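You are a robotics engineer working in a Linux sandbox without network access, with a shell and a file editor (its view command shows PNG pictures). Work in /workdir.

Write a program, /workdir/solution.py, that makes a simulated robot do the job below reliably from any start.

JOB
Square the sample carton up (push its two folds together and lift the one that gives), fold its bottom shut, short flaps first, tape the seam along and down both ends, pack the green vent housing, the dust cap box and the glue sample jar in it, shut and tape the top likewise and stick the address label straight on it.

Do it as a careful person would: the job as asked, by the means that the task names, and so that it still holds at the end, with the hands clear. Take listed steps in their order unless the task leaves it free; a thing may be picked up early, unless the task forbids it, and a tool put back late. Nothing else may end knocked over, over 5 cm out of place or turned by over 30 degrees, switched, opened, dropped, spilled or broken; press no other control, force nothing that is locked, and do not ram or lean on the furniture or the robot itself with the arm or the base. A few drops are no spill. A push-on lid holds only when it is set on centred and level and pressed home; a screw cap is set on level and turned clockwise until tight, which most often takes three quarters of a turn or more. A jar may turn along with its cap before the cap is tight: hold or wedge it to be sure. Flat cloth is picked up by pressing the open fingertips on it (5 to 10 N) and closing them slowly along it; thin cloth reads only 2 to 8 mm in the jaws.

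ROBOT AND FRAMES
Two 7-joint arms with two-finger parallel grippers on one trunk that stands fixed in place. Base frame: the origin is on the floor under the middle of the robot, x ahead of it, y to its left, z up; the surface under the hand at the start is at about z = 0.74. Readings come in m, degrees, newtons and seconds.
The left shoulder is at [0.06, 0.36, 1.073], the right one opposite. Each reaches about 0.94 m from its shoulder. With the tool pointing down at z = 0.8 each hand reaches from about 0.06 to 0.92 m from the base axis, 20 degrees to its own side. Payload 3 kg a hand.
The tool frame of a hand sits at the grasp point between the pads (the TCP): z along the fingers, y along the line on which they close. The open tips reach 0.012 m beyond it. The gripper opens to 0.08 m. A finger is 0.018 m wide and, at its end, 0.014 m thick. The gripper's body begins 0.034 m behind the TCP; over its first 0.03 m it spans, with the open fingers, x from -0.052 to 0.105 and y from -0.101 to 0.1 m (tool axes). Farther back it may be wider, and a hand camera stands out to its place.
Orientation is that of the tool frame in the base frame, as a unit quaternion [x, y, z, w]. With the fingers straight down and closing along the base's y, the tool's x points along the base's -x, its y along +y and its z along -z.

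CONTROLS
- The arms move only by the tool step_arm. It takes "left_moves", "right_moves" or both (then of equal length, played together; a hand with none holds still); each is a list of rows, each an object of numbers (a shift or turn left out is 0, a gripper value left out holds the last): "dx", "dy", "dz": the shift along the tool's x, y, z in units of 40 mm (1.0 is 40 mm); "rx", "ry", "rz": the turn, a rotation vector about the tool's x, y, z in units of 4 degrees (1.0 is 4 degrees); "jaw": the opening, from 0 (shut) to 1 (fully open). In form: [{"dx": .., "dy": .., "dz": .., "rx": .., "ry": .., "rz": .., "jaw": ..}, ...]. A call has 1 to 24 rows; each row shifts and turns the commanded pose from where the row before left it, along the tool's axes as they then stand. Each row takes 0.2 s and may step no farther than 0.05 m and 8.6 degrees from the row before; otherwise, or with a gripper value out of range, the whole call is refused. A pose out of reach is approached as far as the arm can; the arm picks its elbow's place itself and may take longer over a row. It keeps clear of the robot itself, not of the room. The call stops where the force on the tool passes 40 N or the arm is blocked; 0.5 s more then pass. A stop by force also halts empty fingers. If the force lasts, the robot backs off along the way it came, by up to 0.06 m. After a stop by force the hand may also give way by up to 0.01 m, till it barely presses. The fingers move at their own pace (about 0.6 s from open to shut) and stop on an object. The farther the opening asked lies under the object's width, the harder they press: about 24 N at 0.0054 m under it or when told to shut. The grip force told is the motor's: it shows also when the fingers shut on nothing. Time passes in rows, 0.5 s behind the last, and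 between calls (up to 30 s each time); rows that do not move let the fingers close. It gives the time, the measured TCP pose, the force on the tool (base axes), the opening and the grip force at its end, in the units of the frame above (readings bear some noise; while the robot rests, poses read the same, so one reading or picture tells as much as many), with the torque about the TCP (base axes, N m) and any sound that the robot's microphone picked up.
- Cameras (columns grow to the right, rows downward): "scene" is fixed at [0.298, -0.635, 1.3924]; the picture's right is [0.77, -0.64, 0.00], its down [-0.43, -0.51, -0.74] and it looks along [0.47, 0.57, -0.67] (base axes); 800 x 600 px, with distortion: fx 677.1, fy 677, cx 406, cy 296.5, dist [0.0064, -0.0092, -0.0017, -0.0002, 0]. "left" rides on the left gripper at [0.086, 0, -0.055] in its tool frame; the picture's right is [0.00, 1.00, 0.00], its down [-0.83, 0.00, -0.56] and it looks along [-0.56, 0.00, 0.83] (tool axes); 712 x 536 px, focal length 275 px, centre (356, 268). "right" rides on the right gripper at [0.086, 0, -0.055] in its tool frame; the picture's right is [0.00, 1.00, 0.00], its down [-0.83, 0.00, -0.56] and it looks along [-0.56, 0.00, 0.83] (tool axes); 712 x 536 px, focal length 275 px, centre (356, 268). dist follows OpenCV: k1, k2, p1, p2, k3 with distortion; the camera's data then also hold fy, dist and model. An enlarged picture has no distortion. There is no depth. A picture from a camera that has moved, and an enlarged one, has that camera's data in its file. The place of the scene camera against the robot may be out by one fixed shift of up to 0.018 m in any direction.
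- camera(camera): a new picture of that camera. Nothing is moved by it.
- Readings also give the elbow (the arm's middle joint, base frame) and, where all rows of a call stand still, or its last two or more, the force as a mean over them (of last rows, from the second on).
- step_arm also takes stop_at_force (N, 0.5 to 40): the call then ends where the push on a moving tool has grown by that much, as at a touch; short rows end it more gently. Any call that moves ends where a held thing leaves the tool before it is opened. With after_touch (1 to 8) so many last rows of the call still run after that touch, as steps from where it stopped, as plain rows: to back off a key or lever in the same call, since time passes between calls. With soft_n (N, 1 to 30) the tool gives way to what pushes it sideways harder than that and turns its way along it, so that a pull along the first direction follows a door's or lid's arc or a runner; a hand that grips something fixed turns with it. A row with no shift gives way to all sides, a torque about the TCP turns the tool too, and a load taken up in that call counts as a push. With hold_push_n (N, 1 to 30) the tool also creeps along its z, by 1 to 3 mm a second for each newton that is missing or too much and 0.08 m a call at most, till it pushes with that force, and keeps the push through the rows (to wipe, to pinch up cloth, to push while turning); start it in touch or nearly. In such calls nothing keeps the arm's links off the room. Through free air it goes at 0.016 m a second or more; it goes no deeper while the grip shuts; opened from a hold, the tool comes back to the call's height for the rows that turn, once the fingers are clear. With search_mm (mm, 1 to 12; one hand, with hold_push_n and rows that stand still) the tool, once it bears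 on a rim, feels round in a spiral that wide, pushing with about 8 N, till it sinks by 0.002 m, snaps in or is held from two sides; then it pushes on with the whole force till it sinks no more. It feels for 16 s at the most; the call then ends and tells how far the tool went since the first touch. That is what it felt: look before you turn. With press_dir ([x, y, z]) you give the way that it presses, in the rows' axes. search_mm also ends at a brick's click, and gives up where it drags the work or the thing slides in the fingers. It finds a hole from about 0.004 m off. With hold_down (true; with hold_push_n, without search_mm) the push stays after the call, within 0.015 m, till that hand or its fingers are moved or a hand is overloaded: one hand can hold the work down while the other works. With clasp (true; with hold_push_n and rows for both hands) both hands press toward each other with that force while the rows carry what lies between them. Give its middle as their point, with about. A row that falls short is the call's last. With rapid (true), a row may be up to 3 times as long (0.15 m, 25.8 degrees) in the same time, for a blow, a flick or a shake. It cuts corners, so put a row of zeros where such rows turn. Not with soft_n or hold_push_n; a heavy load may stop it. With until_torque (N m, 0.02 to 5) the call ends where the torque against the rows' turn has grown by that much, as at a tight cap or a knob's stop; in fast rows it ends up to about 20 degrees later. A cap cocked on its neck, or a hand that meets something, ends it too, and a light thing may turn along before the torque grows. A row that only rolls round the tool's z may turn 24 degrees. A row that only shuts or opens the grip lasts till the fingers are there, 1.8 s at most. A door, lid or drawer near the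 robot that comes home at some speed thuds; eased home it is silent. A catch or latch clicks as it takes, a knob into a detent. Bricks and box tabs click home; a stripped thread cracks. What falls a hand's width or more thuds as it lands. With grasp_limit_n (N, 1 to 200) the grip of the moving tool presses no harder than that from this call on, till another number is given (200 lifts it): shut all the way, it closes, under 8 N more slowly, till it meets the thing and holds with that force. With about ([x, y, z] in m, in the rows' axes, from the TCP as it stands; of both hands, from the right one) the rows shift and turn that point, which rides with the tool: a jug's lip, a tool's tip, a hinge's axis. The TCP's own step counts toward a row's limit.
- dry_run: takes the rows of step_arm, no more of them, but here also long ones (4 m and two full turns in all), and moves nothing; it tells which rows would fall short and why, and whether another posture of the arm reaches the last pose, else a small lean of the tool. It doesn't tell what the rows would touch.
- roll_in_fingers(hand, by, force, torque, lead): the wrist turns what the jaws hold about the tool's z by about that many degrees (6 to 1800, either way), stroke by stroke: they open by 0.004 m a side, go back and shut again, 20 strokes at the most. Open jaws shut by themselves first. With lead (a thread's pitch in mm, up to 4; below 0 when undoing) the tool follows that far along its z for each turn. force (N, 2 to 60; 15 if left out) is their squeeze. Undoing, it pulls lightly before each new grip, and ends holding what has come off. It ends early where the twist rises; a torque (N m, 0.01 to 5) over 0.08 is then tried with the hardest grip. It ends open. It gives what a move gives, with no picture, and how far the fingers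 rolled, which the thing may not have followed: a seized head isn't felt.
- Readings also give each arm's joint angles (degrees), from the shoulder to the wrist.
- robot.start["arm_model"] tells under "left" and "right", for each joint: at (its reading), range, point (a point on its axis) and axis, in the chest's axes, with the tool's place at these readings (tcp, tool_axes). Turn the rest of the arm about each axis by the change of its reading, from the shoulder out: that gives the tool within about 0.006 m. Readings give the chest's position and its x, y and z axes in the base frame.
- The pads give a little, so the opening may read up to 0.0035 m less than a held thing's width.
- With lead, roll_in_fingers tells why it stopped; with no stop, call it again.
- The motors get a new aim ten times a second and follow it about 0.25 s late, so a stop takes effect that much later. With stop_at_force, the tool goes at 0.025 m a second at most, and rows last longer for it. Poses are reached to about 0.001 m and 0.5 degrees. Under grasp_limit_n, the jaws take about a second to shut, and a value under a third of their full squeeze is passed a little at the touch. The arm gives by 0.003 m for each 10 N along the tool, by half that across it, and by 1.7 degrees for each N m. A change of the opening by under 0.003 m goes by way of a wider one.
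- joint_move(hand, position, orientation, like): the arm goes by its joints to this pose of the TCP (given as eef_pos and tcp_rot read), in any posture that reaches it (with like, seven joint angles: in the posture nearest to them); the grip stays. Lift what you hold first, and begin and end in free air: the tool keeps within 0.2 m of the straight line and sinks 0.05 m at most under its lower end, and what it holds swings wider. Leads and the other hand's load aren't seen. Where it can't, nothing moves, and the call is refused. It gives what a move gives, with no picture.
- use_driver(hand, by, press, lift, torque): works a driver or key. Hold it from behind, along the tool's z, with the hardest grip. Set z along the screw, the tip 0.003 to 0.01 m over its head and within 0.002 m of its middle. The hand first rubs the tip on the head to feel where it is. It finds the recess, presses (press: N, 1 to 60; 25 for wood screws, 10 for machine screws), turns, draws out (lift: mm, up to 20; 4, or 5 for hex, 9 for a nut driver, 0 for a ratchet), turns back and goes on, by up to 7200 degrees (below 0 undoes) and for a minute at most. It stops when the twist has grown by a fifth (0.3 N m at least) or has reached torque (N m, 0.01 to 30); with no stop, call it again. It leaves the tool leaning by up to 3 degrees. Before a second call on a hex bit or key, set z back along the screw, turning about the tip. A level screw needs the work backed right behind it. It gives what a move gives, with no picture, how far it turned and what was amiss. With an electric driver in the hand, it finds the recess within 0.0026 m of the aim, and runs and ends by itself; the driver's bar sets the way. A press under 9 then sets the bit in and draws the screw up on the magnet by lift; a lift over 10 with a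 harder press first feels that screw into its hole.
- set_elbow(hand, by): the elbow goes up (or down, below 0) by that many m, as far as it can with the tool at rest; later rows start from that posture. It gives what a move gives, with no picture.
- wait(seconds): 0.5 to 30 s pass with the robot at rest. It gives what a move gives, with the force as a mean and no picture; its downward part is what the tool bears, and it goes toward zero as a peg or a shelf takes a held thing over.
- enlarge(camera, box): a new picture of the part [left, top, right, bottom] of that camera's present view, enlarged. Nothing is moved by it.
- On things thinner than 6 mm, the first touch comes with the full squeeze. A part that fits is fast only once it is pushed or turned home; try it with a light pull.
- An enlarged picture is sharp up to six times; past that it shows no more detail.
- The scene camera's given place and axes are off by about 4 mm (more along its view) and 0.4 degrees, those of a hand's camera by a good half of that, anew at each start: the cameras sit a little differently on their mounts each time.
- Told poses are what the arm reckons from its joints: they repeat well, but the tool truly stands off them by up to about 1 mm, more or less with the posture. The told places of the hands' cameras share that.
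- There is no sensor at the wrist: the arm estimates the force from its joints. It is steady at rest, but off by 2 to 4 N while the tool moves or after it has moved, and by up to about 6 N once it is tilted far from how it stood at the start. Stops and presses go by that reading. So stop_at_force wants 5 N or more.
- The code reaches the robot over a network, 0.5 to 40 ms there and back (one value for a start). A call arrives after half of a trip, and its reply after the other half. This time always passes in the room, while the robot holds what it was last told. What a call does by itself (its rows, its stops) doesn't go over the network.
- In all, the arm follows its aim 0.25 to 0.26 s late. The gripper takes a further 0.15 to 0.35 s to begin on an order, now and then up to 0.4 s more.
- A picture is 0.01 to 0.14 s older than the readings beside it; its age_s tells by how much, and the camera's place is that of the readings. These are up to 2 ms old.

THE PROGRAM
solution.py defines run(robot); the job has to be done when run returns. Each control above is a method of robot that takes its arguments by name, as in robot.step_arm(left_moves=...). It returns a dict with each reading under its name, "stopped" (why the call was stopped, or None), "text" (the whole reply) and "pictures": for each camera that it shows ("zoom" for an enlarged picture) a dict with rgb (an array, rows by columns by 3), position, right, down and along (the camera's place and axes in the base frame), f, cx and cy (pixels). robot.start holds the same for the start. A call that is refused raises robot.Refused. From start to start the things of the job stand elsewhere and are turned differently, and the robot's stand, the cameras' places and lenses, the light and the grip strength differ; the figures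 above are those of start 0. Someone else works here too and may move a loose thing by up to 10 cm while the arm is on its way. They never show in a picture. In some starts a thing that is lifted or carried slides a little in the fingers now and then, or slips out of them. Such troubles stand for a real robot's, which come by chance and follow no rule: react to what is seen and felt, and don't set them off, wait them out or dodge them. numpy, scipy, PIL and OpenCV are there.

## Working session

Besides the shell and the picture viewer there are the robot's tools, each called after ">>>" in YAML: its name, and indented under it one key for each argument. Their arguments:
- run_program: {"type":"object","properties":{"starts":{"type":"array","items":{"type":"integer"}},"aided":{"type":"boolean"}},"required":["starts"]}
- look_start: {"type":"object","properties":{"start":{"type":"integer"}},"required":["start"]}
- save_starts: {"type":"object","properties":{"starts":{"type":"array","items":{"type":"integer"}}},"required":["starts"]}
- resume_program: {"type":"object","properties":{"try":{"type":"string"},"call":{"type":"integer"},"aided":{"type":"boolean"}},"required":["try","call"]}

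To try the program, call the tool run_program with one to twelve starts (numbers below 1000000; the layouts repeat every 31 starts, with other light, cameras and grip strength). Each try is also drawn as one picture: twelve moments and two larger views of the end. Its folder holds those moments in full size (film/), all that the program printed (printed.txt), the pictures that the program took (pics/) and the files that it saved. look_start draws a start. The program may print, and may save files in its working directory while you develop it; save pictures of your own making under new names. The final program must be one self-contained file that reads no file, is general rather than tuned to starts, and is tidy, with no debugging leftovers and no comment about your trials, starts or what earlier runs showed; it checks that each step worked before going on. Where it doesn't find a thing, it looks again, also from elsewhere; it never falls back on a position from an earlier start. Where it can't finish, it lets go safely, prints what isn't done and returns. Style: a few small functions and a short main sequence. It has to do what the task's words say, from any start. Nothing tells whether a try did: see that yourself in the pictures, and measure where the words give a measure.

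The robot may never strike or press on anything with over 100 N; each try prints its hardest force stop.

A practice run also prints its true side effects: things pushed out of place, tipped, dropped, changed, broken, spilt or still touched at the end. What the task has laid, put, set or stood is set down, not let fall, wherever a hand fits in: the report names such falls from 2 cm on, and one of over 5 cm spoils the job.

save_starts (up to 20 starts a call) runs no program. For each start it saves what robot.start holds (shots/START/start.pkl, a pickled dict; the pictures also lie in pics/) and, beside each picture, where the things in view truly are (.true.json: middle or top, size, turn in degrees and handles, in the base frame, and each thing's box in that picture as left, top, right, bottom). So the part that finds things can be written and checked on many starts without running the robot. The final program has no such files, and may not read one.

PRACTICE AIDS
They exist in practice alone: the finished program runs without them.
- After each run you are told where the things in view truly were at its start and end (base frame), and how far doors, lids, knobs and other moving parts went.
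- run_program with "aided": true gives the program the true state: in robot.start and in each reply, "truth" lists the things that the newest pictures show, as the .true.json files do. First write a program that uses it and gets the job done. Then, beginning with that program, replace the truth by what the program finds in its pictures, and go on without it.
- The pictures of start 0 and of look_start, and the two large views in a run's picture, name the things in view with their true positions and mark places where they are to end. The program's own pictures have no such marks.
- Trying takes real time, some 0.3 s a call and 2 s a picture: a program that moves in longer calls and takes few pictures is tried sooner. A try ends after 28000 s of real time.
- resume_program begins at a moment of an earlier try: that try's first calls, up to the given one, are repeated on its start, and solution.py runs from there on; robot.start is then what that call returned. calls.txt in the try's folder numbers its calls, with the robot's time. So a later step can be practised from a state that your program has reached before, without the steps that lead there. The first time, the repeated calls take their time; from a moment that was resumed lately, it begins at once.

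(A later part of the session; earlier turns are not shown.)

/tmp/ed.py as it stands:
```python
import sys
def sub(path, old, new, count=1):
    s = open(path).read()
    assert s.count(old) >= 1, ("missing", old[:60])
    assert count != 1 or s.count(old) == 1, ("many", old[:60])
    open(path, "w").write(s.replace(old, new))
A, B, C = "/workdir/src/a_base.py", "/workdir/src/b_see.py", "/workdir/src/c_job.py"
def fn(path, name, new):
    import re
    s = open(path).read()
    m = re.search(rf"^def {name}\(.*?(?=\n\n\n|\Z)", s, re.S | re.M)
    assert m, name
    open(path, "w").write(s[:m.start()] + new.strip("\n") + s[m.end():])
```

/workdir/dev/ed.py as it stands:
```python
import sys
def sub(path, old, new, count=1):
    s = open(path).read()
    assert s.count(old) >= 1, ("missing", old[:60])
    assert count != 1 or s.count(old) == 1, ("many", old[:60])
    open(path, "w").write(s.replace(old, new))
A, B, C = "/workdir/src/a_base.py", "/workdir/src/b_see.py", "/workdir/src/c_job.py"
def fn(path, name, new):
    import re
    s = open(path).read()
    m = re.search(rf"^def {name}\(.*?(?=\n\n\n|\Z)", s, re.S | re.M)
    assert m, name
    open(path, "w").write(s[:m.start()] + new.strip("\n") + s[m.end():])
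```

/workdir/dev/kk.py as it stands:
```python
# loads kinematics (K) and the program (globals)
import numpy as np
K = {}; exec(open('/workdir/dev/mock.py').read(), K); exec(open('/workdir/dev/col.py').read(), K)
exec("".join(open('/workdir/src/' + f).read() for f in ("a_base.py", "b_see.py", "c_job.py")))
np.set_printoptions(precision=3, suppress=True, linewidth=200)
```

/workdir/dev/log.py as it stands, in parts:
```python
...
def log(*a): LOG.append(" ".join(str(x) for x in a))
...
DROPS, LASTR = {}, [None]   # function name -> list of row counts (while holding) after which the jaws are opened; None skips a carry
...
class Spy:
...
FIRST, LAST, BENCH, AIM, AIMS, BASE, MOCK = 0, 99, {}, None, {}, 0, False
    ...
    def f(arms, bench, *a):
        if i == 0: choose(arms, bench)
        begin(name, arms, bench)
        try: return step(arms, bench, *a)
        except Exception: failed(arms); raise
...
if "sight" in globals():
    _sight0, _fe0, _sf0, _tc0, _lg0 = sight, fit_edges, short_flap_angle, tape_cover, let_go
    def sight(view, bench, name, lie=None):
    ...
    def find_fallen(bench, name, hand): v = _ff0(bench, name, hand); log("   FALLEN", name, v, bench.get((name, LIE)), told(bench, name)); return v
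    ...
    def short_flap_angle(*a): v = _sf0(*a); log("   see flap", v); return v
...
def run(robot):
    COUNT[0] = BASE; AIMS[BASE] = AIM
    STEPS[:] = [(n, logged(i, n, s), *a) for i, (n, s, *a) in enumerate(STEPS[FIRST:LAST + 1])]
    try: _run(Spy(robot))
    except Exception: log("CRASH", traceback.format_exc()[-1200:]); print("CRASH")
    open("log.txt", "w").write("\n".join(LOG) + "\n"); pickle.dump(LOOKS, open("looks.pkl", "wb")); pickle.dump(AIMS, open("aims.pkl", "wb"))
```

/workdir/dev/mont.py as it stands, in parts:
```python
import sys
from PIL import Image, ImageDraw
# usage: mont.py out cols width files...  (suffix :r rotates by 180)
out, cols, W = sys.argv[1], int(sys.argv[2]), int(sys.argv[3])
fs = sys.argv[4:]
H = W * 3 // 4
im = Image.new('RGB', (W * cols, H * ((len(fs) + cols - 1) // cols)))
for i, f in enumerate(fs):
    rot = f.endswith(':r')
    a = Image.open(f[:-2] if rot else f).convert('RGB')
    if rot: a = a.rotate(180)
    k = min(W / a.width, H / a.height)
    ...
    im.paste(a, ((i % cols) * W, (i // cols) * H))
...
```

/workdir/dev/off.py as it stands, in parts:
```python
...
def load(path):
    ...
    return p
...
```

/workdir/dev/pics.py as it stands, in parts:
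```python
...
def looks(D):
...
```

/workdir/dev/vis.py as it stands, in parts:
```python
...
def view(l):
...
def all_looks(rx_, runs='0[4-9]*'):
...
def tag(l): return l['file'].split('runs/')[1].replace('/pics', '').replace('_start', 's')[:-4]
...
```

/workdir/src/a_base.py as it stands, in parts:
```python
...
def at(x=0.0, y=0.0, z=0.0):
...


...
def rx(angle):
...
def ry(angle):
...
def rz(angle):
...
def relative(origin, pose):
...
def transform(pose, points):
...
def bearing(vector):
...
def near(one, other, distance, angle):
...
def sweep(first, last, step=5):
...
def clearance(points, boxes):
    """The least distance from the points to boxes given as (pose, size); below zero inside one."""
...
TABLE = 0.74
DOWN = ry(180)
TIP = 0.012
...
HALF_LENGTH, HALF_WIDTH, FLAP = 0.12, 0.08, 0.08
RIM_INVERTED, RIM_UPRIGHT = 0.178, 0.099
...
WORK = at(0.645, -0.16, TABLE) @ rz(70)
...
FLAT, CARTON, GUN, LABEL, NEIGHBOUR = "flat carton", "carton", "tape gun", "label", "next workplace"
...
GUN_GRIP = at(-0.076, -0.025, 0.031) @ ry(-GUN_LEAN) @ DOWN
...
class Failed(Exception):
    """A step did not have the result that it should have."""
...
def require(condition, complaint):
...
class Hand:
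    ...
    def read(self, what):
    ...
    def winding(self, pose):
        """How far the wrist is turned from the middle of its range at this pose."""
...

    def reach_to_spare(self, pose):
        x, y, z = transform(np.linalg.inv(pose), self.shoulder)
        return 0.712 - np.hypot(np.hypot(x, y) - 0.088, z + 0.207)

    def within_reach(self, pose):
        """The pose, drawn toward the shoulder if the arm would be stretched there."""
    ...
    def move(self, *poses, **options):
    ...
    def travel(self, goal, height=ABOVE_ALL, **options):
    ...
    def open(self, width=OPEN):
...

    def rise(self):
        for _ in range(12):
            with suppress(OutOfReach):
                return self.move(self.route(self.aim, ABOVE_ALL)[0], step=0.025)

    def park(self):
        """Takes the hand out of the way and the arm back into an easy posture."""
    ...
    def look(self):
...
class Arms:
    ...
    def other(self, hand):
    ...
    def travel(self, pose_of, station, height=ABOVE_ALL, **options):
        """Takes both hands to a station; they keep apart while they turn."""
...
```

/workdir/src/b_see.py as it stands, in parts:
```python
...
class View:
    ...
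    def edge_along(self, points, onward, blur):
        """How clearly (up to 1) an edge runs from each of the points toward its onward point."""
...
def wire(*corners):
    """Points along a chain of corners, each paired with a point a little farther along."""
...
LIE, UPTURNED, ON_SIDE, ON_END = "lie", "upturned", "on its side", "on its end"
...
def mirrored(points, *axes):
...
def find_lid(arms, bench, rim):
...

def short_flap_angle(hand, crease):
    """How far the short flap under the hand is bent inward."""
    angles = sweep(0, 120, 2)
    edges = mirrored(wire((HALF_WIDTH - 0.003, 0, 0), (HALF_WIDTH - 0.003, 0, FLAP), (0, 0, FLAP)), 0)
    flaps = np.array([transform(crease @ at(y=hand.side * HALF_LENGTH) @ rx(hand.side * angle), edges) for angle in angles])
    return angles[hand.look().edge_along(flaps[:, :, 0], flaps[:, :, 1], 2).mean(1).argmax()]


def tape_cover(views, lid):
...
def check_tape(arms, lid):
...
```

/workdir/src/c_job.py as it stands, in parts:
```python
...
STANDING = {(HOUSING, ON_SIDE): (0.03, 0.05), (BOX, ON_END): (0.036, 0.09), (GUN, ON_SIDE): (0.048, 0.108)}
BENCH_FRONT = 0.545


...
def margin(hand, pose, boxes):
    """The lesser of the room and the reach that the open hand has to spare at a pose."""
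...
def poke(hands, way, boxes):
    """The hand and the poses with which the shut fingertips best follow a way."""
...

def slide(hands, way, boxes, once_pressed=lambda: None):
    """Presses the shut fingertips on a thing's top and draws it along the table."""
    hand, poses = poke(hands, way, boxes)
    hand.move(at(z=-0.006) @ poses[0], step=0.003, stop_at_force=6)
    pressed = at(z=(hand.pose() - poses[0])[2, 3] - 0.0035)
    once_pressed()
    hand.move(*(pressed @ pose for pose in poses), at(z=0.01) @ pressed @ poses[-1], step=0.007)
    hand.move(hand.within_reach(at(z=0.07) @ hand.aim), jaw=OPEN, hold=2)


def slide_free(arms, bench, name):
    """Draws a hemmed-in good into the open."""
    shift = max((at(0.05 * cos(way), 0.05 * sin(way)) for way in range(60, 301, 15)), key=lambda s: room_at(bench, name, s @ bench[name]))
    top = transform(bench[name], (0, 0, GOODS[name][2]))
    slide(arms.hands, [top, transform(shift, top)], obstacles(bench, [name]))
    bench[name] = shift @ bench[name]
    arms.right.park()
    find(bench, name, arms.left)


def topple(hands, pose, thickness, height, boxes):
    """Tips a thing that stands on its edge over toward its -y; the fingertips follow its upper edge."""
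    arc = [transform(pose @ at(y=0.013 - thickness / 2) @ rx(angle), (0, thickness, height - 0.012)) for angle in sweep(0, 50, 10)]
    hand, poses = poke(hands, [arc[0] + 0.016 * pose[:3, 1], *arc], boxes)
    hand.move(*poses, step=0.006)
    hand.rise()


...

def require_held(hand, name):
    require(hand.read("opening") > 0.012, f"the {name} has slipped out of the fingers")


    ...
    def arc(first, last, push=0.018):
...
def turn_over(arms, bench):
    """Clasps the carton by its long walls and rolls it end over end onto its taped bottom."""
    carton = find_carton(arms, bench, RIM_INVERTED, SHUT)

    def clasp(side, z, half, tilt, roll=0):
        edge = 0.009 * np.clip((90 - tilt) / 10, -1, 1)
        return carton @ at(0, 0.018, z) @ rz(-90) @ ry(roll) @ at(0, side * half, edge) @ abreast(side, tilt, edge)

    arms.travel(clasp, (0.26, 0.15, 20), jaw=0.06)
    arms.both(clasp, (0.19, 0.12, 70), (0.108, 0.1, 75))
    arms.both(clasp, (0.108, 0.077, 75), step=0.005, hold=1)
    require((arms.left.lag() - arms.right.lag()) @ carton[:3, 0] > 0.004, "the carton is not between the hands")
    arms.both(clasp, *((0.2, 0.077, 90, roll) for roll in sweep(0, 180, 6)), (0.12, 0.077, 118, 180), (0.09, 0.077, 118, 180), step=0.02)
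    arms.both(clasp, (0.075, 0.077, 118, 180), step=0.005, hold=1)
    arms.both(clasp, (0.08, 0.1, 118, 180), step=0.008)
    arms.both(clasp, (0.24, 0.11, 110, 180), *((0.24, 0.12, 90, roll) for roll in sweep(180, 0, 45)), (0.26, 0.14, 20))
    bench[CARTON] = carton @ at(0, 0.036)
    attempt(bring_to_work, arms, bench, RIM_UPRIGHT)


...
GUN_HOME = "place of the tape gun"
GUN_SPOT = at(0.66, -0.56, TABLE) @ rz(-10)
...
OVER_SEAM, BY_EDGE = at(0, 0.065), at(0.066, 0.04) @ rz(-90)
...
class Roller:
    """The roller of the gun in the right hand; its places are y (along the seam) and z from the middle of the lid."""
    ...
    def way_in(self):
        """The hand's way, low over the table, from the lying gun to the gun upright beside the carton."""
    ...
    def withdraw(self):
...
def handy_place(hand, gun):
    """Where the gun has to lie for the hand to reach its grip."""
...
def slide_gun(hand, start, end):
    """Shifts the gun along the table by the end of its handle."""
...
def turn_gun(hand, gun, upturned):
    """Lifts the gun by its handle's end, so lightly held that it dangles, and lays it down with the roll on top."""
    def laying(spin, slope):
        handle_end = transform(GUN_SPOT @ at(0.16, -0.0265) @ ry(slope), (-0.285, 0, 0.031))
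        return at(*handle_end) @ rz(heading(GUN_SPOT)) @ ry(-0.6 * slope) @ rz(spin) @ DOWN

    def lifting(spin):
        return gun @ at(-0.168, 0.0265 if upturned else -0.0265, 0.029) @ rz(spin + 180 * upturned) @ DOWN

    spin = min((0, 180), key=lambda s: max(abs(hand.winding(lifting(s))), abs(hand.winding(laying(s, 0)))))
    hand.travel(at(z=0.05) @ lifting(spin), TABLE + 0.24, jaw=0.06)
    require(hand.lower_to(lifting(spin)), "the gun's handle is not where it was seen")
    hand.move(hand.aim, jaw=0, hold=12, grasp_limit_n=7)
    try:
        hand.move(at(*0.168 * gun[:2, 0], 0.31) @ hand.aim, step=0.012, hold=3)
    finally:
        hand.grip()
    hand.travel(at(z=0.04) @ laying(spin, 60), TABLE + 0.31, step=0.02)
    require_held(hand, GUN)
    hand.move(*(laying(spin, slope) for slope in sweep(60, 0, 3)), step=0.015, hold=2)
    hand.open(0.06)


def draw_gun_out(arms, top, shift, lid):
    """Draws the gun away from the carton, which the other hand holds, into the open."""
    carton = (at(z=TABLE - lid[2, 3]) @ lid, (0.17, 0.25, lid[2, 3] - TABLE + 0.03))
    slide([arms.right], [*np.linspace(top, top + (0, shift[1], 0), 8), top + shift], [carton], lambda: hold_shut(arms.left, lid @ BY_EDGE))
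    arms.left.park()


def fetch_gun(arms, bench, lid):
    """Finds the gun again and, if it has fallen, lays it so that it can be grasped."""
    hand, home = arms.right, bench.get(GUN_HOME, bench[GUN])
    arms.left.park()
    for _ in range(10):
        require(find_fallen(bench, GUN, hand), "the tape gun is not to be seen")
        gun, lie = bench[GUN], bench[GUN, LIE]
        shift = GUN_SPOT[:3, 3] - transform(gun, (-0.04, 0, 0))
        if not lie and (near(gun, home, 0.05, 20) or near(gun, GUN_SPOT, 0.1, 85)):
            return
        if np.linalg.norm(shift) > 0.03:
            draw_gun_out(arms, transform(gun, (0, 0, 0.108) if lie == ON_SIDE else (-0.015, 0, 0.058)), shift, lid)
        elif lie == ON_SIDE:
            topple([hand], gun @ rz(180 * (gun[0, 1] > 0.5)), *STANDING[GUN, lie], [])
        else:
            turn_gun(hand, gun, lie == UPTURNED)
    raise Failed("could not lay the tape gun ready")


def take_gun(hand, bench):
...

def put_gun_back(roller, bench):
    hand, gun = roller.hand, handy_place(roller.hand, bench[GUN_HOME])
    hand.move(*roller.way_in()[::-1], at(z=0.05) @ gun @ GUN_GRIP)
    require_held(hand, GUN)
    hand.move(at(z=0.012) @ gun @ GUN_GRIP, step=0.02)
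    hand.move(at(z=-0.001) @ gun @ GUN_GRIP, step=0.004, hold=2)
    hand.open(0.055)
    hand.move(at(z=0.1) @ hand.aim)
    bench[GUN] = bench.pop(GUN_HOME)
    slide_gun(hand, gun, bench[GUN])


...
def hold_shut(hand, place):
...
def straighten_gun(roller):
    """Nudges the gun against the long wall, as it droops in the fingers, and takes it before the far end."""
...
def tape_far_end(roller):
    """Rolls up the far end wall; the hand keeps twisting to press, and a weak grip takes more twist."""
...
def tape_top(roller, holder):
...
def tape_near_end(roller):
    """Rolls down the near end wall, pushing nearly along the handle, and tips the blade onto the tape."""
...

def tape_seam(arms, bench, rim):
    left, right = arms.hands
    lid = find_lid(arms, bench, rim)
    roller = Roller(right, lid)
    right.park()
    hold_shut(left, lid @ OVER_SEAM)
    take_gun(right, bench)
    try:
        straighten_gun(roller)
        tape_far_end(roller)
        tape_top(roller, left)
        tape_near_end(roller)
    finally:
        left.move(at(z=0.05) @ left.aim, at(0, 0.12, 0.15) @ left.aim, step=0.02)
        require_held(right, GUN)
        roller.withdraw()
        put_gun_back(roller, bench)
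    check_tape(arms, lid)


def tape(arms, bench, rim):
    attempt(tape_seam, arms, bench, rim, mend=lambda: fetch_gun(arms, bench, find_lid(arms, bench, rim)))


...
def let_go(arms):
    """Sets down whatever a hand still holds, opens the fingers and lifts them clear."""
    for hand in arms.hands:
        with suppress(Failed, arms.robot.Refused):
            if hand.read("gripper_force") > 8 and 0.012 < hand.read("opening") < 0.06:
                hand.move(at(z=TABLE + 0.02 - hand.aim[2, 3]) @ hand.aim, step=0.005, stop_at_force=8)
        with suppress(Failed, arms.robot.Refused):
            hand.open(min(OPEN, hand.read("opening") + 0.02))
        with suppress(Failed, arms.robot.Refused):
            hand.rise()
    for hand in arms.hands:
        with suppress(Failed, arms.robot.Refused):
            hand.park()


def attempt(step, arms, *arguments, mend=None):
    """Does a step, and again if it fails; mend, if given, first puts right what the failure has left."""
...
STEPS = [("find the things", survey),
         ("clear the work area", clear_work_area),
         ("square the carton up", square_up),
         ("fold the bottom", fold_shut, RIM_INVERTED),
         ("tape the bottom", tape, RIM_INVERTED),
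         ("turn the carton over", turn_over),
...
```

```bash
cd /workdir && D=runs/083_start188 Q='s/zzz//' W=210 ./lg 101 104; D=runs/083_start188 Q='s/zzz//' W=150 ./lg 126 127; D=runs/083_start186 ./lg 260 262 | sed 's/ R\[.*|//'; for s in 187 192 199; do grep "^   inside vent" runs/083_start$s/log.txt; awk '/^== fold the top/{p=1} p&&/^#/{n++; if(n==4||n==5) print}' runs/083_start$s/log.txt | sed -E 's/ q\(.*\|//'; done; python3 - <<'EOF'
import pickle,glob
def pic(D,tag,k):
    L=pickle.load(open(D+'/looks.pkl','rb')); l=[l for l in L if tag in l['tag']][k]
    import json,numpy as np
    return [f[:-4]+'png' for f in sorted(glob.glob(D+f"/pics/*_{l['cam']}.json")) if np.allclose(json.load(open(f))['position'],l['position'],atol=1e-5)][0]
import subprocess
subprocess.run(['python3','dev/mont.py','v/m.jpg','3','530',pic('runs/083_start186','short_flap',2),pic('runs/083_start192','short_flap',2),pic('runs/083_start188','find_fallen',3)])
EOF
```

```text
#101 238s straighten_gun R[736,-311,1074] e0,0,0 F0,-5,-1 o22.0 q(-17,24,6,103,83,76,55) | c[619,-239,871 -17 90] w88 b90,90,90,90 t0,?,1,0
#102 240s straighten_gun R[822,-220,1059] e0,1,-1 F1,-4,3 o0.0 q(-9,38,10,83,83,67,61) | c[619,-239,871 -17 90] w88 b90,90,90,90 t0,?,1,1
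   ! 103 tape_far_end stopped in row 3 (right hand): the held thing left the tool; the commanded pose is now the measured one
#103 241s tape_far_end R[826,-220,1055] e0,0,0 F2,-4,4 o0.0 q(-9,39,10,82,83,67,63) | c[619,-239,871 -17 90] w88 b90,90,83,84 t0,?,1,0
#104 244s tape_seam L[582,-23,1087] e-1,-1,11 F-1,-1,1 q(23,5,14,120,-23,28,37) | c[619,-240,871 -17 90] w88 b89,89,53,53 t0,?,1,0
   TROUBLE the tape gun has slipped out of the fingers
#126 284s travel R[902,-355,859] e0,1,0 F0,-1,1 o0.0 q(10,61,-14,65,7,32,15) | c[619,-239,871 -17 90] w88 b?,89,54,53 t?,1,1,0
   ! 127 slide the right forearm leant on something, up to 46 N stopped in row 15 (right hand): the arm was blocked (forearm on something outside); th
#127 287s slide R[907,-354,836] e0,0,0 F1,-2,-2 o0.0 q(10,64,-14,62,8,29,16) | c[619,-242,873 -17 90] w88 b?,90,90,53 t?,1,2,1
   TROUBLE stopped in row 15 (right hand): the arm was blocked (forearm on something outside); the commanded pose is now the measured one
   ! 128 open the right forearm leant on something, up to 7 N
#260 563s fold_short_flaps L[510,-111,826] e4,-1,4 F7,-4,5 c[617,-238,792 160 90] w89 b90,90,90,90 t148,139,?,-50
#262 575s fold_short_flaps L[510,-111,866] e-1,0,0 F0,-1,1 c[616,-238,792 160 90] w89 b90,90,?,90 t90,84,-51,-50
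   inside vent housing at 569,-146,746,74 true 571,-148,762,-106 tilt 0 rel -12,76
#240 534s fold_short_flaps<fold_shut L[511,-111,826] e5,-2,4 F7,-2,4 o79.9 c[617,-238,792 160 90] w89 b90,90,90,90 t145,139,?,-50
#242 546s fold_short_flaps<fold_shut L[511,-112,866] e0,-1,0 F2,2,0 o79.7 c[617,-238,792 160 90] w89 b90,90,90,? t89,84,-51,-50
   inside vent housing at 570,-145,746,76 true 571,-147,762,76 tilt 0 rel -11,75
#233 515s fold_short_flaps<fold_shut L[510,-111,826] e4,-1,3 F6,-3,4 o79.9 c[616,-235,792 159 90] w88 b90,90,90,90 t148,139,-51,?
#235 528s fold_short_flaps<fold_shut L[511,-111,866] e0,0,0 F-1,-2,0 o79.7 c[616,-235,792 159 90] w88 b90,90,?,90 t90,84,-51,-50
   inside vent housing at 569,-144,746,75 true 570,-146,762,-105 tilt 0 rel -11,76
#266 581s fold_short_flaps<fold_shut L[510,-111,826] e4,-1,4 F7,-1,5 o80.1 c[616,-236,792 159 90] w89 b90,90,90,90 t149,139,-50,?
#268 593s fold_short_flaps<fold_shut L[510,-111,866] e-1,0,-1 F0,1,1 o80.1 c[615,-236,792 159 90] w89 b90,90,?,90 t91,84,-50,-50
```

View /workdir/v/m.jpg

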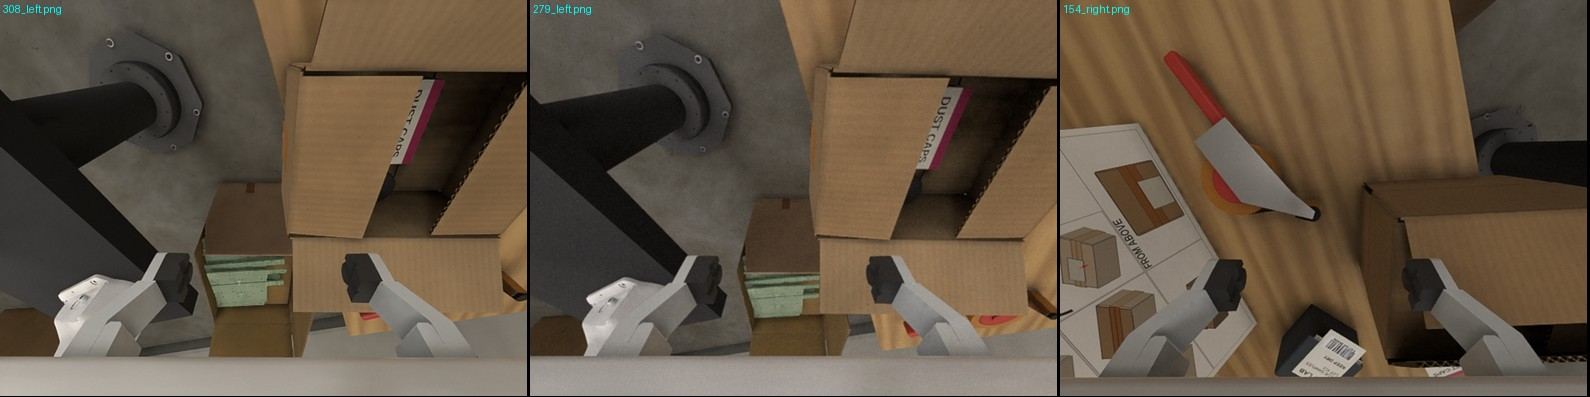

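```bash
cd /workdir && cat dev/vis.py | head -40; cat > dev/t_flap2.py <<'EOF'
exec(open('/workdir/dev/vis.py').read())
EOF
python3 - <<'EOF'
exec(open('/workdir/dev/kk.py').read())
for q in ((10,61,-14,65,7,32,15),(10,64,-14,62,8,29,16)):
    F=K["frames"](np.radians(q),"right"); print("elbow",F[3][:3,3],"wrist",F[5][:3,3],"j7",F[6][:3,3],"tcp",F[7][:3,3],"z",F[7][:3,2],"rel wrist",relative(WORK,F[5])[:3,3])
EOF
cat dev/col.py | head -30
```

```text
# offline harness: exec this; gives looks(), view(look), Fake
import sys, json, glob, pickle, re, time
sys.path.insert(0, '/workdir/dev')
from pics import looks
for f in ('src/a_base.py', 'src/b_see.py', 'src/c_job.py', 'dev/log.py'): exec(open('/workdir/' + f).read())
def picture(path):
    p = {k: (np.array(v) if isinstance(v, list) else v) for k, v in json.load(open(path[:-4] + '.json')).items()}
    p['rgb'] = cv2.imread(path)[:, :, ::-1].copy(); return p
MOUNT = np.array([[0, 1, 0], [-.8269, 0, -.5623], [-.5623, 0, .8269]]); MOUNT /= np.linalg.norm(MOUNT, axis=1)[:, None]
class Fake:
    def __init__(s): s.camera, s.gain = CAMERA, 1.0
    def set(s, p):
        s.p = p; T = np.eye(4); T[:3, :3] = np.array([p[k] for k in ('right', 'down', 'along')]).T @ MOUNT
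        T[:3, 3] = p['position'] - T[:3, :3] @ (.0852, 0, -.0547); s.T = T; return s
    def pose(s): return s.T
    def look(s): return View(s.p, s)
HANDS = {}
def view(l):
    D = l['file'].split('/pics')[0]; key = (D.split('start')[-1], l['cam'])
    if key not in HANDS:
        first = next(k for E in sorted(glob.glob(f'/workdir/runs/*_start{key[0]}')) if glob.glob(E + '/looks.pkl') for k in looks(E) if k['cam'] == l['cam'] and re.search('survey|calibrate', k['tag']))
        HANDS[key] = Fake().set(picture(first['file'])); calibrate(HANDS[key])
    return HANDS[key].set(picture(l['file'])).look()
def all_looks(rx_, runs='0[4-9]*'):
    return [l for D in sorted(glob.glob(f'/workdir/runs/{runs}')) if glob.glob(D + '/looks.pkl') for l in looks(D) if l['cam'] != 'scene' and re.search(rx_, l['tag'] + ' ' + l['cam'])]
def tag(l): return l['file'].split('runs/')[1].replace('/pics', '').replace('_start', 's')[:-4]
def sheet(tiles, cols, path='/workdir/v/m.jpg'):
    tiles = [np.uint8(np.clip(t, 0, 255)) for t in tiles]; tiles += [tiles[0] * 0] * (-len(tiles) % cols)
    cv2.imwrite(path, np.vstack([np.hstack(tiles[i:i + cols]) for i in range(0, len(tiles), cols)])[:, :, ::-1], [1, 90])
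def ortho(v, pose, x0, x1, y0, y1, res, image=None):
    X, Y = np.meshgrid(np.arange(x0, x1 - 1e-9, res), np.arange(y1, y0 + 1e-9, -res))
    return v.sample(v.rgb if image is None else image, transform(pose, np.stack([X, Y, 0 * X], -1)))
def grid(im,x0,y1,res,g):
    im=np.ascontiguousarray(im)
    for x in np.arange(-.5,.5,g):
        for y in np.arange(-.5,.5,g): cv2.circle(im,(int(round((x-x0)/res)),int(round((y1-y)/res))),2 if abs(x)+abs(y)<1e-6 else 0,(0,255,255),-1)
    return im
import os
if os.path.exists('/workdir/v/m.jpg'): os.remove('/workdir/v/m.jpg')
elbow [ 0.374 -0.325  1.156] wrist [ 0.736 -0.338  1.005] j7 [ 0.817 -0.335  1.04 ] tcp [ 0.899 -0.358  0.851] z [ 0.395 -0.11  -0.912] rel wrist [-0.136 -0.147  0.265]
elbow [ 0.378 -0.324  1.14 ] wrist [ 0.74  -0.334  0.989] j7 [ 0.819 -0.331  1.028] tcp [ 0.911 -0.352  0.843] z [ 0.444 -0.1   -0.891] rel wrist [-0.131 -0.149  0.249]
# rough collision shapes of arm and hand
def hand_boxes(w):
    f = [((-.01, s * w / 2, -.012), (.01, s * (w / 2 + .015), .012)) for s in (1, -1)] + [((-.011, s * w / 2, -.034), (.011, s * (w / 2 + .025), -.012)) for s in (1, -1)]
    return dict(fing=f, bar=[((-.02, -.102, -.06), (.02, .102, -.034)), ((-.026, -.1, -.095), (.026, .1, -.06))],
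                cam=[((.072, -.017, -.082), (.107, .017, -.043)), ((.02, -.008, -.085), (.08, .008, -.06))], blk=[((-.052, -.015, -.078), (-.02, .015, -.042))])
def surf(lo, hi, d=.012):
    lo, hi = np.minimum(lo, hi), np.maximum(lo, hi)
    g = np.stack(np.meshgrid(*[np.linspace(a, b, int((b - a) / d) + 2) for a, b in zip(lo, hi)]), -1).reshape(-1, 3)
    return g[((g == lo) | (g == hi)).any(1)]
def sdf(P, M, lo, hi):
    lo, hi = np.minimum(lo, hi), np.maximum(lo, hi)
    q = abs((P - M[:3, 3]) @ M[:3, :3] - (lo + hi) / 2) - (hi - lo) / 2
_pc = {}
def parts(q, h, w):
    F = frames(q, h); M = F[-1]; k = round(w, 3)
    if k not in _pc: _pc[k] = {n: np.vstack([surf(*b) for b in bs]) for n, bs in hand_boxes(k).items()}
    out = {n: (P @ M[:3, :3].T + M[:3, 3], 0) for n, P in _pc[k].items()}
    seg = lambda A, a, b, n=6: np.linspace(a, b, n) @ A[:3, :3].T + A[:3, 3]
    ring = np.array([[.044 * cos(a), .044 * sin(a), z] for a in range(0, 360, 20) for z in (-.105, -.125)])
    out["flange"] = (ring @ M[:3, :3].T + M[:3, 3], 0)
    out["l7"] = (seg(M, V(0, 0, -.145), V(0, 0, -.245)), .044)
    out["l6"] = (seg(F[5], V(0, 0, -.06), V(0, 0, .01)), .052)
    out["l5"] = (seg(F[4], V(0, 0, -.384), V(0, 0, -.2), 8), .056)
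    out["l5b"] = (seg(F[4], V(0, .08, -.2), V(0, .08, 0), 8), .035)
    return out
def between(qa, wa, qb, wb):
    A, Bp = parts(qa, "left", wa), parts(qb, "right", wb); best = (9, "")
    for P, q, h, w, f in ((A, qb, "right", wb, "{}-{}"), (Bp, qa, "left", wa, "{1}-{0}")):
        M = frames(q, h)[-1]
```

```bash
cd /workdir && ./fl 083_start172 8 60 'XXX' | grep -v "rise<" | cut -c1-220 | head -16; grep -m1 -A1 -B2 "out of reach" runs/083_start172/log.txt | sed 's/ | .*//' | cut -c1-260
cat > dev/t_flap2.py <<'EOF'
exec(open('/workdir/dev/vis.py').read())
R=[]
for l in all_looks('short_flap','08[13]*')+all_looks('short_flap','079*'):
    v=view(l); side=1 if l['cam']=='left' else -1; rim=RIM_INVERTED if v.origin[2]>1.05 else RIM_UPRIGHT
    crease=WORK@at(z=rim); want=transform(crease,(0,side*.08,0))
    T=[t['now'] for n,t in l['truth'].items() if 'flap' in n and np.linalg.norm(np.array(t['centre'])-want)<.025]
    angles = sweep(0, 120, 2)
    edges = mirrored(wire((HALF_WIDTH - 0.003, 0, 0), (HALF_WIDTH - 0.003, 0, FLAP), (0, 0, FLAP)), 0)
    flaps = np.array([transform(crease @ at(y=side * HALF_LENGTH) @ rx(side * angle), edges) for angle in angles])
    R.append((tag(l),T[0] if T else np.nan,v.edge_along(flaps[:, :, 0], flaps[:, :, 1], 2).mean(1)))
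pickle.dump(R,open('/tmp/flap.pkl','wb'))
t=np.array([r[1] for r in R]); S=np.array([r[2] for r in R]); print(len(R), 'max score',np.percentile(S.max(1),[0,10,50,100]))
print('argmax err',np.nanpercentile(angles[S.argmax(1)]-t,[0,2,5,50,95,100]))
print('score>=80 / max',np.percentile(S[:,40:50].max(1)/S.max(1),[0,2,5,50]),'abs',np.percentile(S[:,40:50].max(1),[0,2,5,50]))
print('score<=64 abs',np.percentile(S[:,:33].max(1),[0,50,95,100]),' >104', np.percentile(S[:,52:].max(1),[0,50,95,100]))
EOF
python3 dev/t_flap2.py
```

```text
  9 see vent housing 570,74,92 err 4,0,0 | 1.00
  16 see vent housing 603,303,120 err 0,1,0 | 1.00
  19 see glue jar 888,-112,2 err 0,-1,29 | 1.00
  21 see glue jar 888,-112,-1 err 0,0,26 | 1.00
  29 see glue jar 581,183,-7 err 0,-1,16 | 0.93
== square the carton up (call 30)
  33 see flat carton 687,-195,-8 err 0,0,0 | 0.95
  38 see flat carton 646,-176,-0 err -2,0,1 | 1.00
   see carton 0.97 off 1,-1,-0.2
#150 363s travel<find_carton L[556,-34,1118] e0,0,1 F2,1,-2 o80.0 q(-1,7,39,108,3,52,-29) R[556,-262,1118] e0,0,1 F0,-2,0 o80.0 q(61,-22,-49,130,-4,55,-50)
   see carton 0.91 off -3,0,-0.1
   ! 153 travel<bring_to_work left hand out of reach, approached as far as the arm can: row 8 (row 8: the arm would meet the other arm; short by 0.022 m and 0.0 degrees)
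#153 367s travel<bring_to_work L[466,-101,1040] e0,0,0 F0,0,-1 o59.8 q(8,13,44,113,-17,52,-49) R[730,-193,1040] e0,0,0 F-2,0,-1 o60.0 q(42,39,-42,76,28,83,-72)
112 max score [0.3162 0.3747 0.4882 0.6797]
argmax err [-8.3   -3.456 -2.8   -0.2    2.2    5.7  ]
score>=80 / max [0.8693 1.     1.     1.    ] abs [0.3162 0.3383 0.3538 0.4868]
score<=64 abs [0.0936 0.2225 0.3025 0.4448]  >104 [0.0184 0.1266 0.2228 0.2413]
```

```bash
cd /workdir && python3 - <<'EOF'
exec(open('/workdir/dev/ed.py').read())
fn(B,'short_flap_angle','''def short_flap_angle(hand, crease):
    """How far the short flap under the hand is bent inward; edges beyond its own belong to what lies below it."""
    angles = sweep(0, 120, 2)
    edges = mirrored(wire((HALF_WIDTH - 0.003, 0, 0), (HALF_WIDTH - 0.003, 0, FLAP), (0, 0, FLAP)), 0)
    flaps = np.array([transform(crease @ at(y=hand.side * HALF_LENGTH) @ rx(hand.side * angle), edges) for angle in angles])
    scores = hand.look().edge_along(flaps[:, :, 0], flaps[:, :, 1], 2).mean(1)
    return angles[scores >= 0.75 * scores.max()].max(initial=0)
''')
sub(A,'''    def reach_to_spare(self, pose):
        x, y, z = transform(np.linalg.inv(pose), self.shoulder)
        return 0.712 - np.hypot(np.hypot(x, y) - 0.088, z + 0.207)
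''','''    def wrist(self, pose):
        """Where the forearm ends when the hand is at this pose."""
        return transform(pose @ rz(bearing(transform(np.linalg.inv(pose), self.shoulder))), (0.088, 0, -0.207))

    def reach_to_spare(self, pose):
        return 0.712 - np.linalg.norm(self.wrist(pose) - self.shoulder)
''')
fn(C,'poke','''def poke(hands, ways, boxes):
    """Takes shut fingertips over the start of the way that they can follow best; gives the hand and its poses."""
    def ease(hand, pose):
        room = min(margin(hand, pose, boxes), clearance([hand.wrist(pose)], boxes) / 2 - 0.045)
        return min(room, 3 * room) - pose[2, 2] / 20 - abs(hand.winding(pose)) / 20000

    turns = [rz(spin) @ ry(tilt) @ DOWN @ at(z=-TIP) for tilt, spin in product((0, 12, -12, 25, -25), range(0, 360, 15))]
    options = [(hand, [at(*point) @ tips for point in way], rank) for hand, tips, (rank, way) in product(hands, turns, enumerate(ways))]
    hand, poses, _ = max(options, key=lambda option: min(ease(option[0], pose) for pose in option[1]) - 0.015 * option[2])
    hand.arms.other(hand).park()
    hand.travel(hand.within_reach(at(z=0.05) @ poses[0]), jaw=0, hold=3)
    return hand, poses
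''')
sub(C,'''def slide(hands, way, boxes, once_pressed=lambda: None):''','''def slide(hands, ways, boxes, once_pressed=lambda: None):''')
sub(C,'''    hand, poses = poke(hands, way, boxes)
''','''    hand, poses = poke(hands, ways, boxes)
''')
sub(C,"slide(arms.hands, [top, transform(shift, top)], obstacles","slide(arms.hands, [[top, transform(shift, top)]], obstacles")
sub(C,"poke(hands, [arc[0] + 0.016 * pose[:3, 1], *arc], boxes)","poke(hands, [[arc[0] + 0.016 * pose[:3, 1], *arc]], boxes)")
fn(C,'draw_gun_out','''def draw_gun_out(arms, tops, shift, lid, boxes):
    """Draws the gun by one of its tops away from the carton, which the other hand holds."""
    ways = [[*np.linspace(top, top + (0, shift[1], 0), 6), top + shift] for top in tops]
    slide([arms.right], ways, boxes, lambda: hold_shut(arms.left, lid @ BY_EDGE))
    arms.left.park()
''')
fn(C,'fetch_gun','''def fetch_gun(arms, bench, rim):
    """Finds the fallen gun, lays it in the open with its roll on top and picks it up."""
    hand, home, lid = arms.right, bench.get(GUN_HOME, bench[GUN]), find_lid(arms, bench, rim)
    boxes = [(bench[CARTON], (0.17, 0.25, rim + 0.04)), BENCH_BACK]
    arms.left.park()
    for _ in range(8):
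        require(find_fallen(bench, GUN, hand), "the tape gun is not to be seen")
        gun, lie = bench[GUN], bench[GUN, LIE]
        shift = GUN_SPOT[:3, 3] - transform(gun, (-0.04, 0, 0))
        if not lie and (near(gun, home, 0.05, 20) or near(gun, GUN_SPOT, 0.1, 85)):
            return take_gun(hand, bench)
        if lie == ON_SIDE and shift[1] < -0.05 and abs(gun[1, 1]) > 0.5:
            draw_gun_out(arms, transform(gun, [(0, 0, 0.108)]), shift[1] * np.sign(gun[1, 1]) * gun[:3, 1], lid, boxes)
        elif lie == ON_SIDE:
            pose = min((gun, gun @ rz(180)), key=lambda p: np.linalg.norm(transform(p, (0, -0.08, 0)) - (0.74, -0.54, TABLE)))
            topple([hand], pose, *STANDING[GUN, lie], boxes)
        elif np.linalg.norm(shift) > 0.04:
            draw_gun_out(arms, transform(gun, [(-0.015, 0, 0.058), (-0.11, 0.0265 if lie else -0.0265, 0.038)]), shift, lid, boxes)
        else:
            turn_gun(hand, gun, lie == UPTURNED)
    raise Failed("could not lay the tape gun ready")
''')
sub(C,"BENCH_FRONT = 0.545\n","BENCH_FRONT, BENCH_BACK = 0.545, (at(1.17, 0, TABLE), (0.4, 2.0, 0.3))\n")
fn(C,'put_gun_back','''def put_gun_back(arms, bench, roller):
    hand = arms.right
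    require(hand.holds(), "the tape gun is not in the hand")
    gun = handy_place(hand, bench[GUN_HOME])
    if hand.aim[2, 2] > -0.9:
        roller.withdraw()
        require_held(hand, GUN)
        hand.move(*roller.way_in()[::-1])
    hand.move(at(z=0.05) @ gun @ GUN_GRIP)
    require_held(hand, GUN)
    hand.move(at(z=0.012) @ gun @ GUN_GRIP, step=0.02)
    hand.move(at(z=-0.001) @ gun @ GUN_GRIP, step=0.004, hold=2)
    hand.open(0.055)
    hand.move(at(z=0.1) @ hand.aim)
    bench[GUN] = bench.pop(GUN_HOME)
    slide_gun(hand, gun, bench[GUN])
''')
fn(C,'require_held','''def require_held(hand, name):
    require(hand.holds(), f"the {name} is not in the fingers")
''')
sub(C,'''    require(hand.holds(), "the tape gun is not in the hand")\n''','''    require_held(hand, GUN)\n''')
sub(A,'''    def rise(self):''','''    def holds(self):
        return self.read("gripper_force") > 8 and 0.012 < self.read("opening") < 0.06

    def rise(self):''')
sub(C,'''            if hand.read("gripper_force") > 8 and 0.012 < hand.read("opening") < 0.06:''','''            if hand.holds():''')
fn(C,'tape_seam','''def tape_seam(arms, bench, rim):
    left, right = arms.hands
    roller = Roller(right, find_lid(arms, bench, rim))
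    right.park()
    hold_shut(left, roller.lid @ OVER_SEAM)
    try:
        take_gun(right, bench)
        straighten_gun(roller)
        tape_far_end(roller)
        tape_top(roller, left)
        tape_near_end(roller)
    finally:
        attempt(put_gun_back, arms, bench, roller, mend=lambda: fetch_gun(arms, bench, rim))
    left.move(at(z=0.05) @ left.aim, step=0.02)
    check_tape(arms, roller.lid)
''')
fn(C,'tape','''def tape(arms, bench, rim):
    attempt(tape_seam, arms, bench, rim)
''')
sub(C,'''    bench[CARTON] = carton @ at(0, 0.036)
''','''    bench[CARTON] = carton @ at(0, 0.036)
    arms.right.park()
''')
EOF
grep -h "gripper_force" dev/mock*.py | head -3; grep -ho " o[0-9.]* .* g [0-9]*" runs/083*/log.txt | awk '{print $NF}' | sort -n | uniq -c | tr '\n' ' '; grep -n "let_go\|TROUBLE" dev/log.py | cut -c1-150
```

```text
            r.update({h + "_eef_pos": M[:3, 3], h + "_tcp_rot": Rot.from_matrix(M[:3, :3]).as_quat(), h + "_force": [0, 0, 0], h + "_moment": [0, 0, 0], h + "_opening": s.o[h], h + "_gripper_force": 0, h + "_joint angles": np.degrees(s.q[h])})
        return {**m.read("heard rip snap" if "tape_seam" in st else ""), "right_gripper_force": 17}
      1 19      34 20       1 21       3 24      30 25       7 26      30 27       2 28       1 29      34 30       3 31      51 32       1 33       1 35      34 36       3 37      34 38       2 39      34 40       4 42      28 43       4 44 91:    _sight0, _fe0, _sf0, _tc0, _lg0 = sight, fit_edges, short_flap_angle, tape_cover, let_go
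106:    def let_go(arms): sys.exc_info()[1] and log("   TROUBLE", sys.exc_info()[1]); _lg0(arms)
```

```bash
cd /workdir && cat > dev/x_gun.py <<'EOF'
def gun_drops(arms, bench, rim):
    rng = np.random.default_rng(int(bench[GUN][0, 3] * 1e6))
    for k in rng.permutation([rng.integers(10, 24), rng.integers(24, 41), rng.integers(41, 47)]):
        DROPS.update(straighten_gun=[int(k)]); log("   DROPS", DROPS)
        try: tape_seam(arms, bench, rim)
        except Failed as e:
            log("   RESULT", e)
            if "does not work" in str(e): raise
            _lg0(arms)
    DROPS.clear(); DROPS.update(put_gun_back=[int(rng.integers(9, 30))]); log("   DROPS", DROPS)
    tape(arms, bench, rim)
STEPS[4] = ("tape the bottom", gun_drops, RIM_INVERTED); LAST = 4
EOF
cat > gd <<'EOF'
#!/usr/bin/env python3
# gd RUN: one line per gun drop
import sys,re,glob
for D in sorted(glob.glob('/workdir/runs/'+sys.argv[1]+'*')):
    out=''; n=0
    for l in open(D+'/log.txt'):
        if l[0]=='#':
            n=l.split()[0]; f=l.split()[2]
            for k,c in (('slide<draw',' draw'),('topple<',' topple'),('turn_gun<',' turn')):
                if f.startswith(k) and not out.endswith(c): out+=c
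        elif 'DROPS' in l: out+=f"\n{D[-3:]}{n} "+''.join(re.findall(r"'(\w)\w+': (\[\d*)",l)[0])
        elif 'FALLEN' in l: m=re.search(r'(True|False) (.*) at (-?\d+,-?\d+),\d+,(-?\d+)(?: true (-?\d+,-?\d+,\d+),(-?\d+) tilt (\d+))?',l); out+=f" ({m[2][0] if m[1]=='True' else 'LOST '+str(m[5])} {m[3]},{m[4]} t{m[7]})"
        elif 'TROUBLE' in l and not re.search('injected|not in the fingers',l): out+=f' !{n} '+re.sub(r'stopped in row \d+ |; the comm.*| \(the read.*','',l[11:].strip())[:60]
        elif 'see carton' in l and max(map(abs,map(float,l.split()[-1].split(','))))>12: out+=' carton-off '+l.split()[-1]
        elif re.match('FAILED|CRASH',l): out+=' '+l[:6]
    print(out.strip('\n'))
EOF
chmod +x gd; ./mk see dev/x_gun.py
```

```text
(no output)
```

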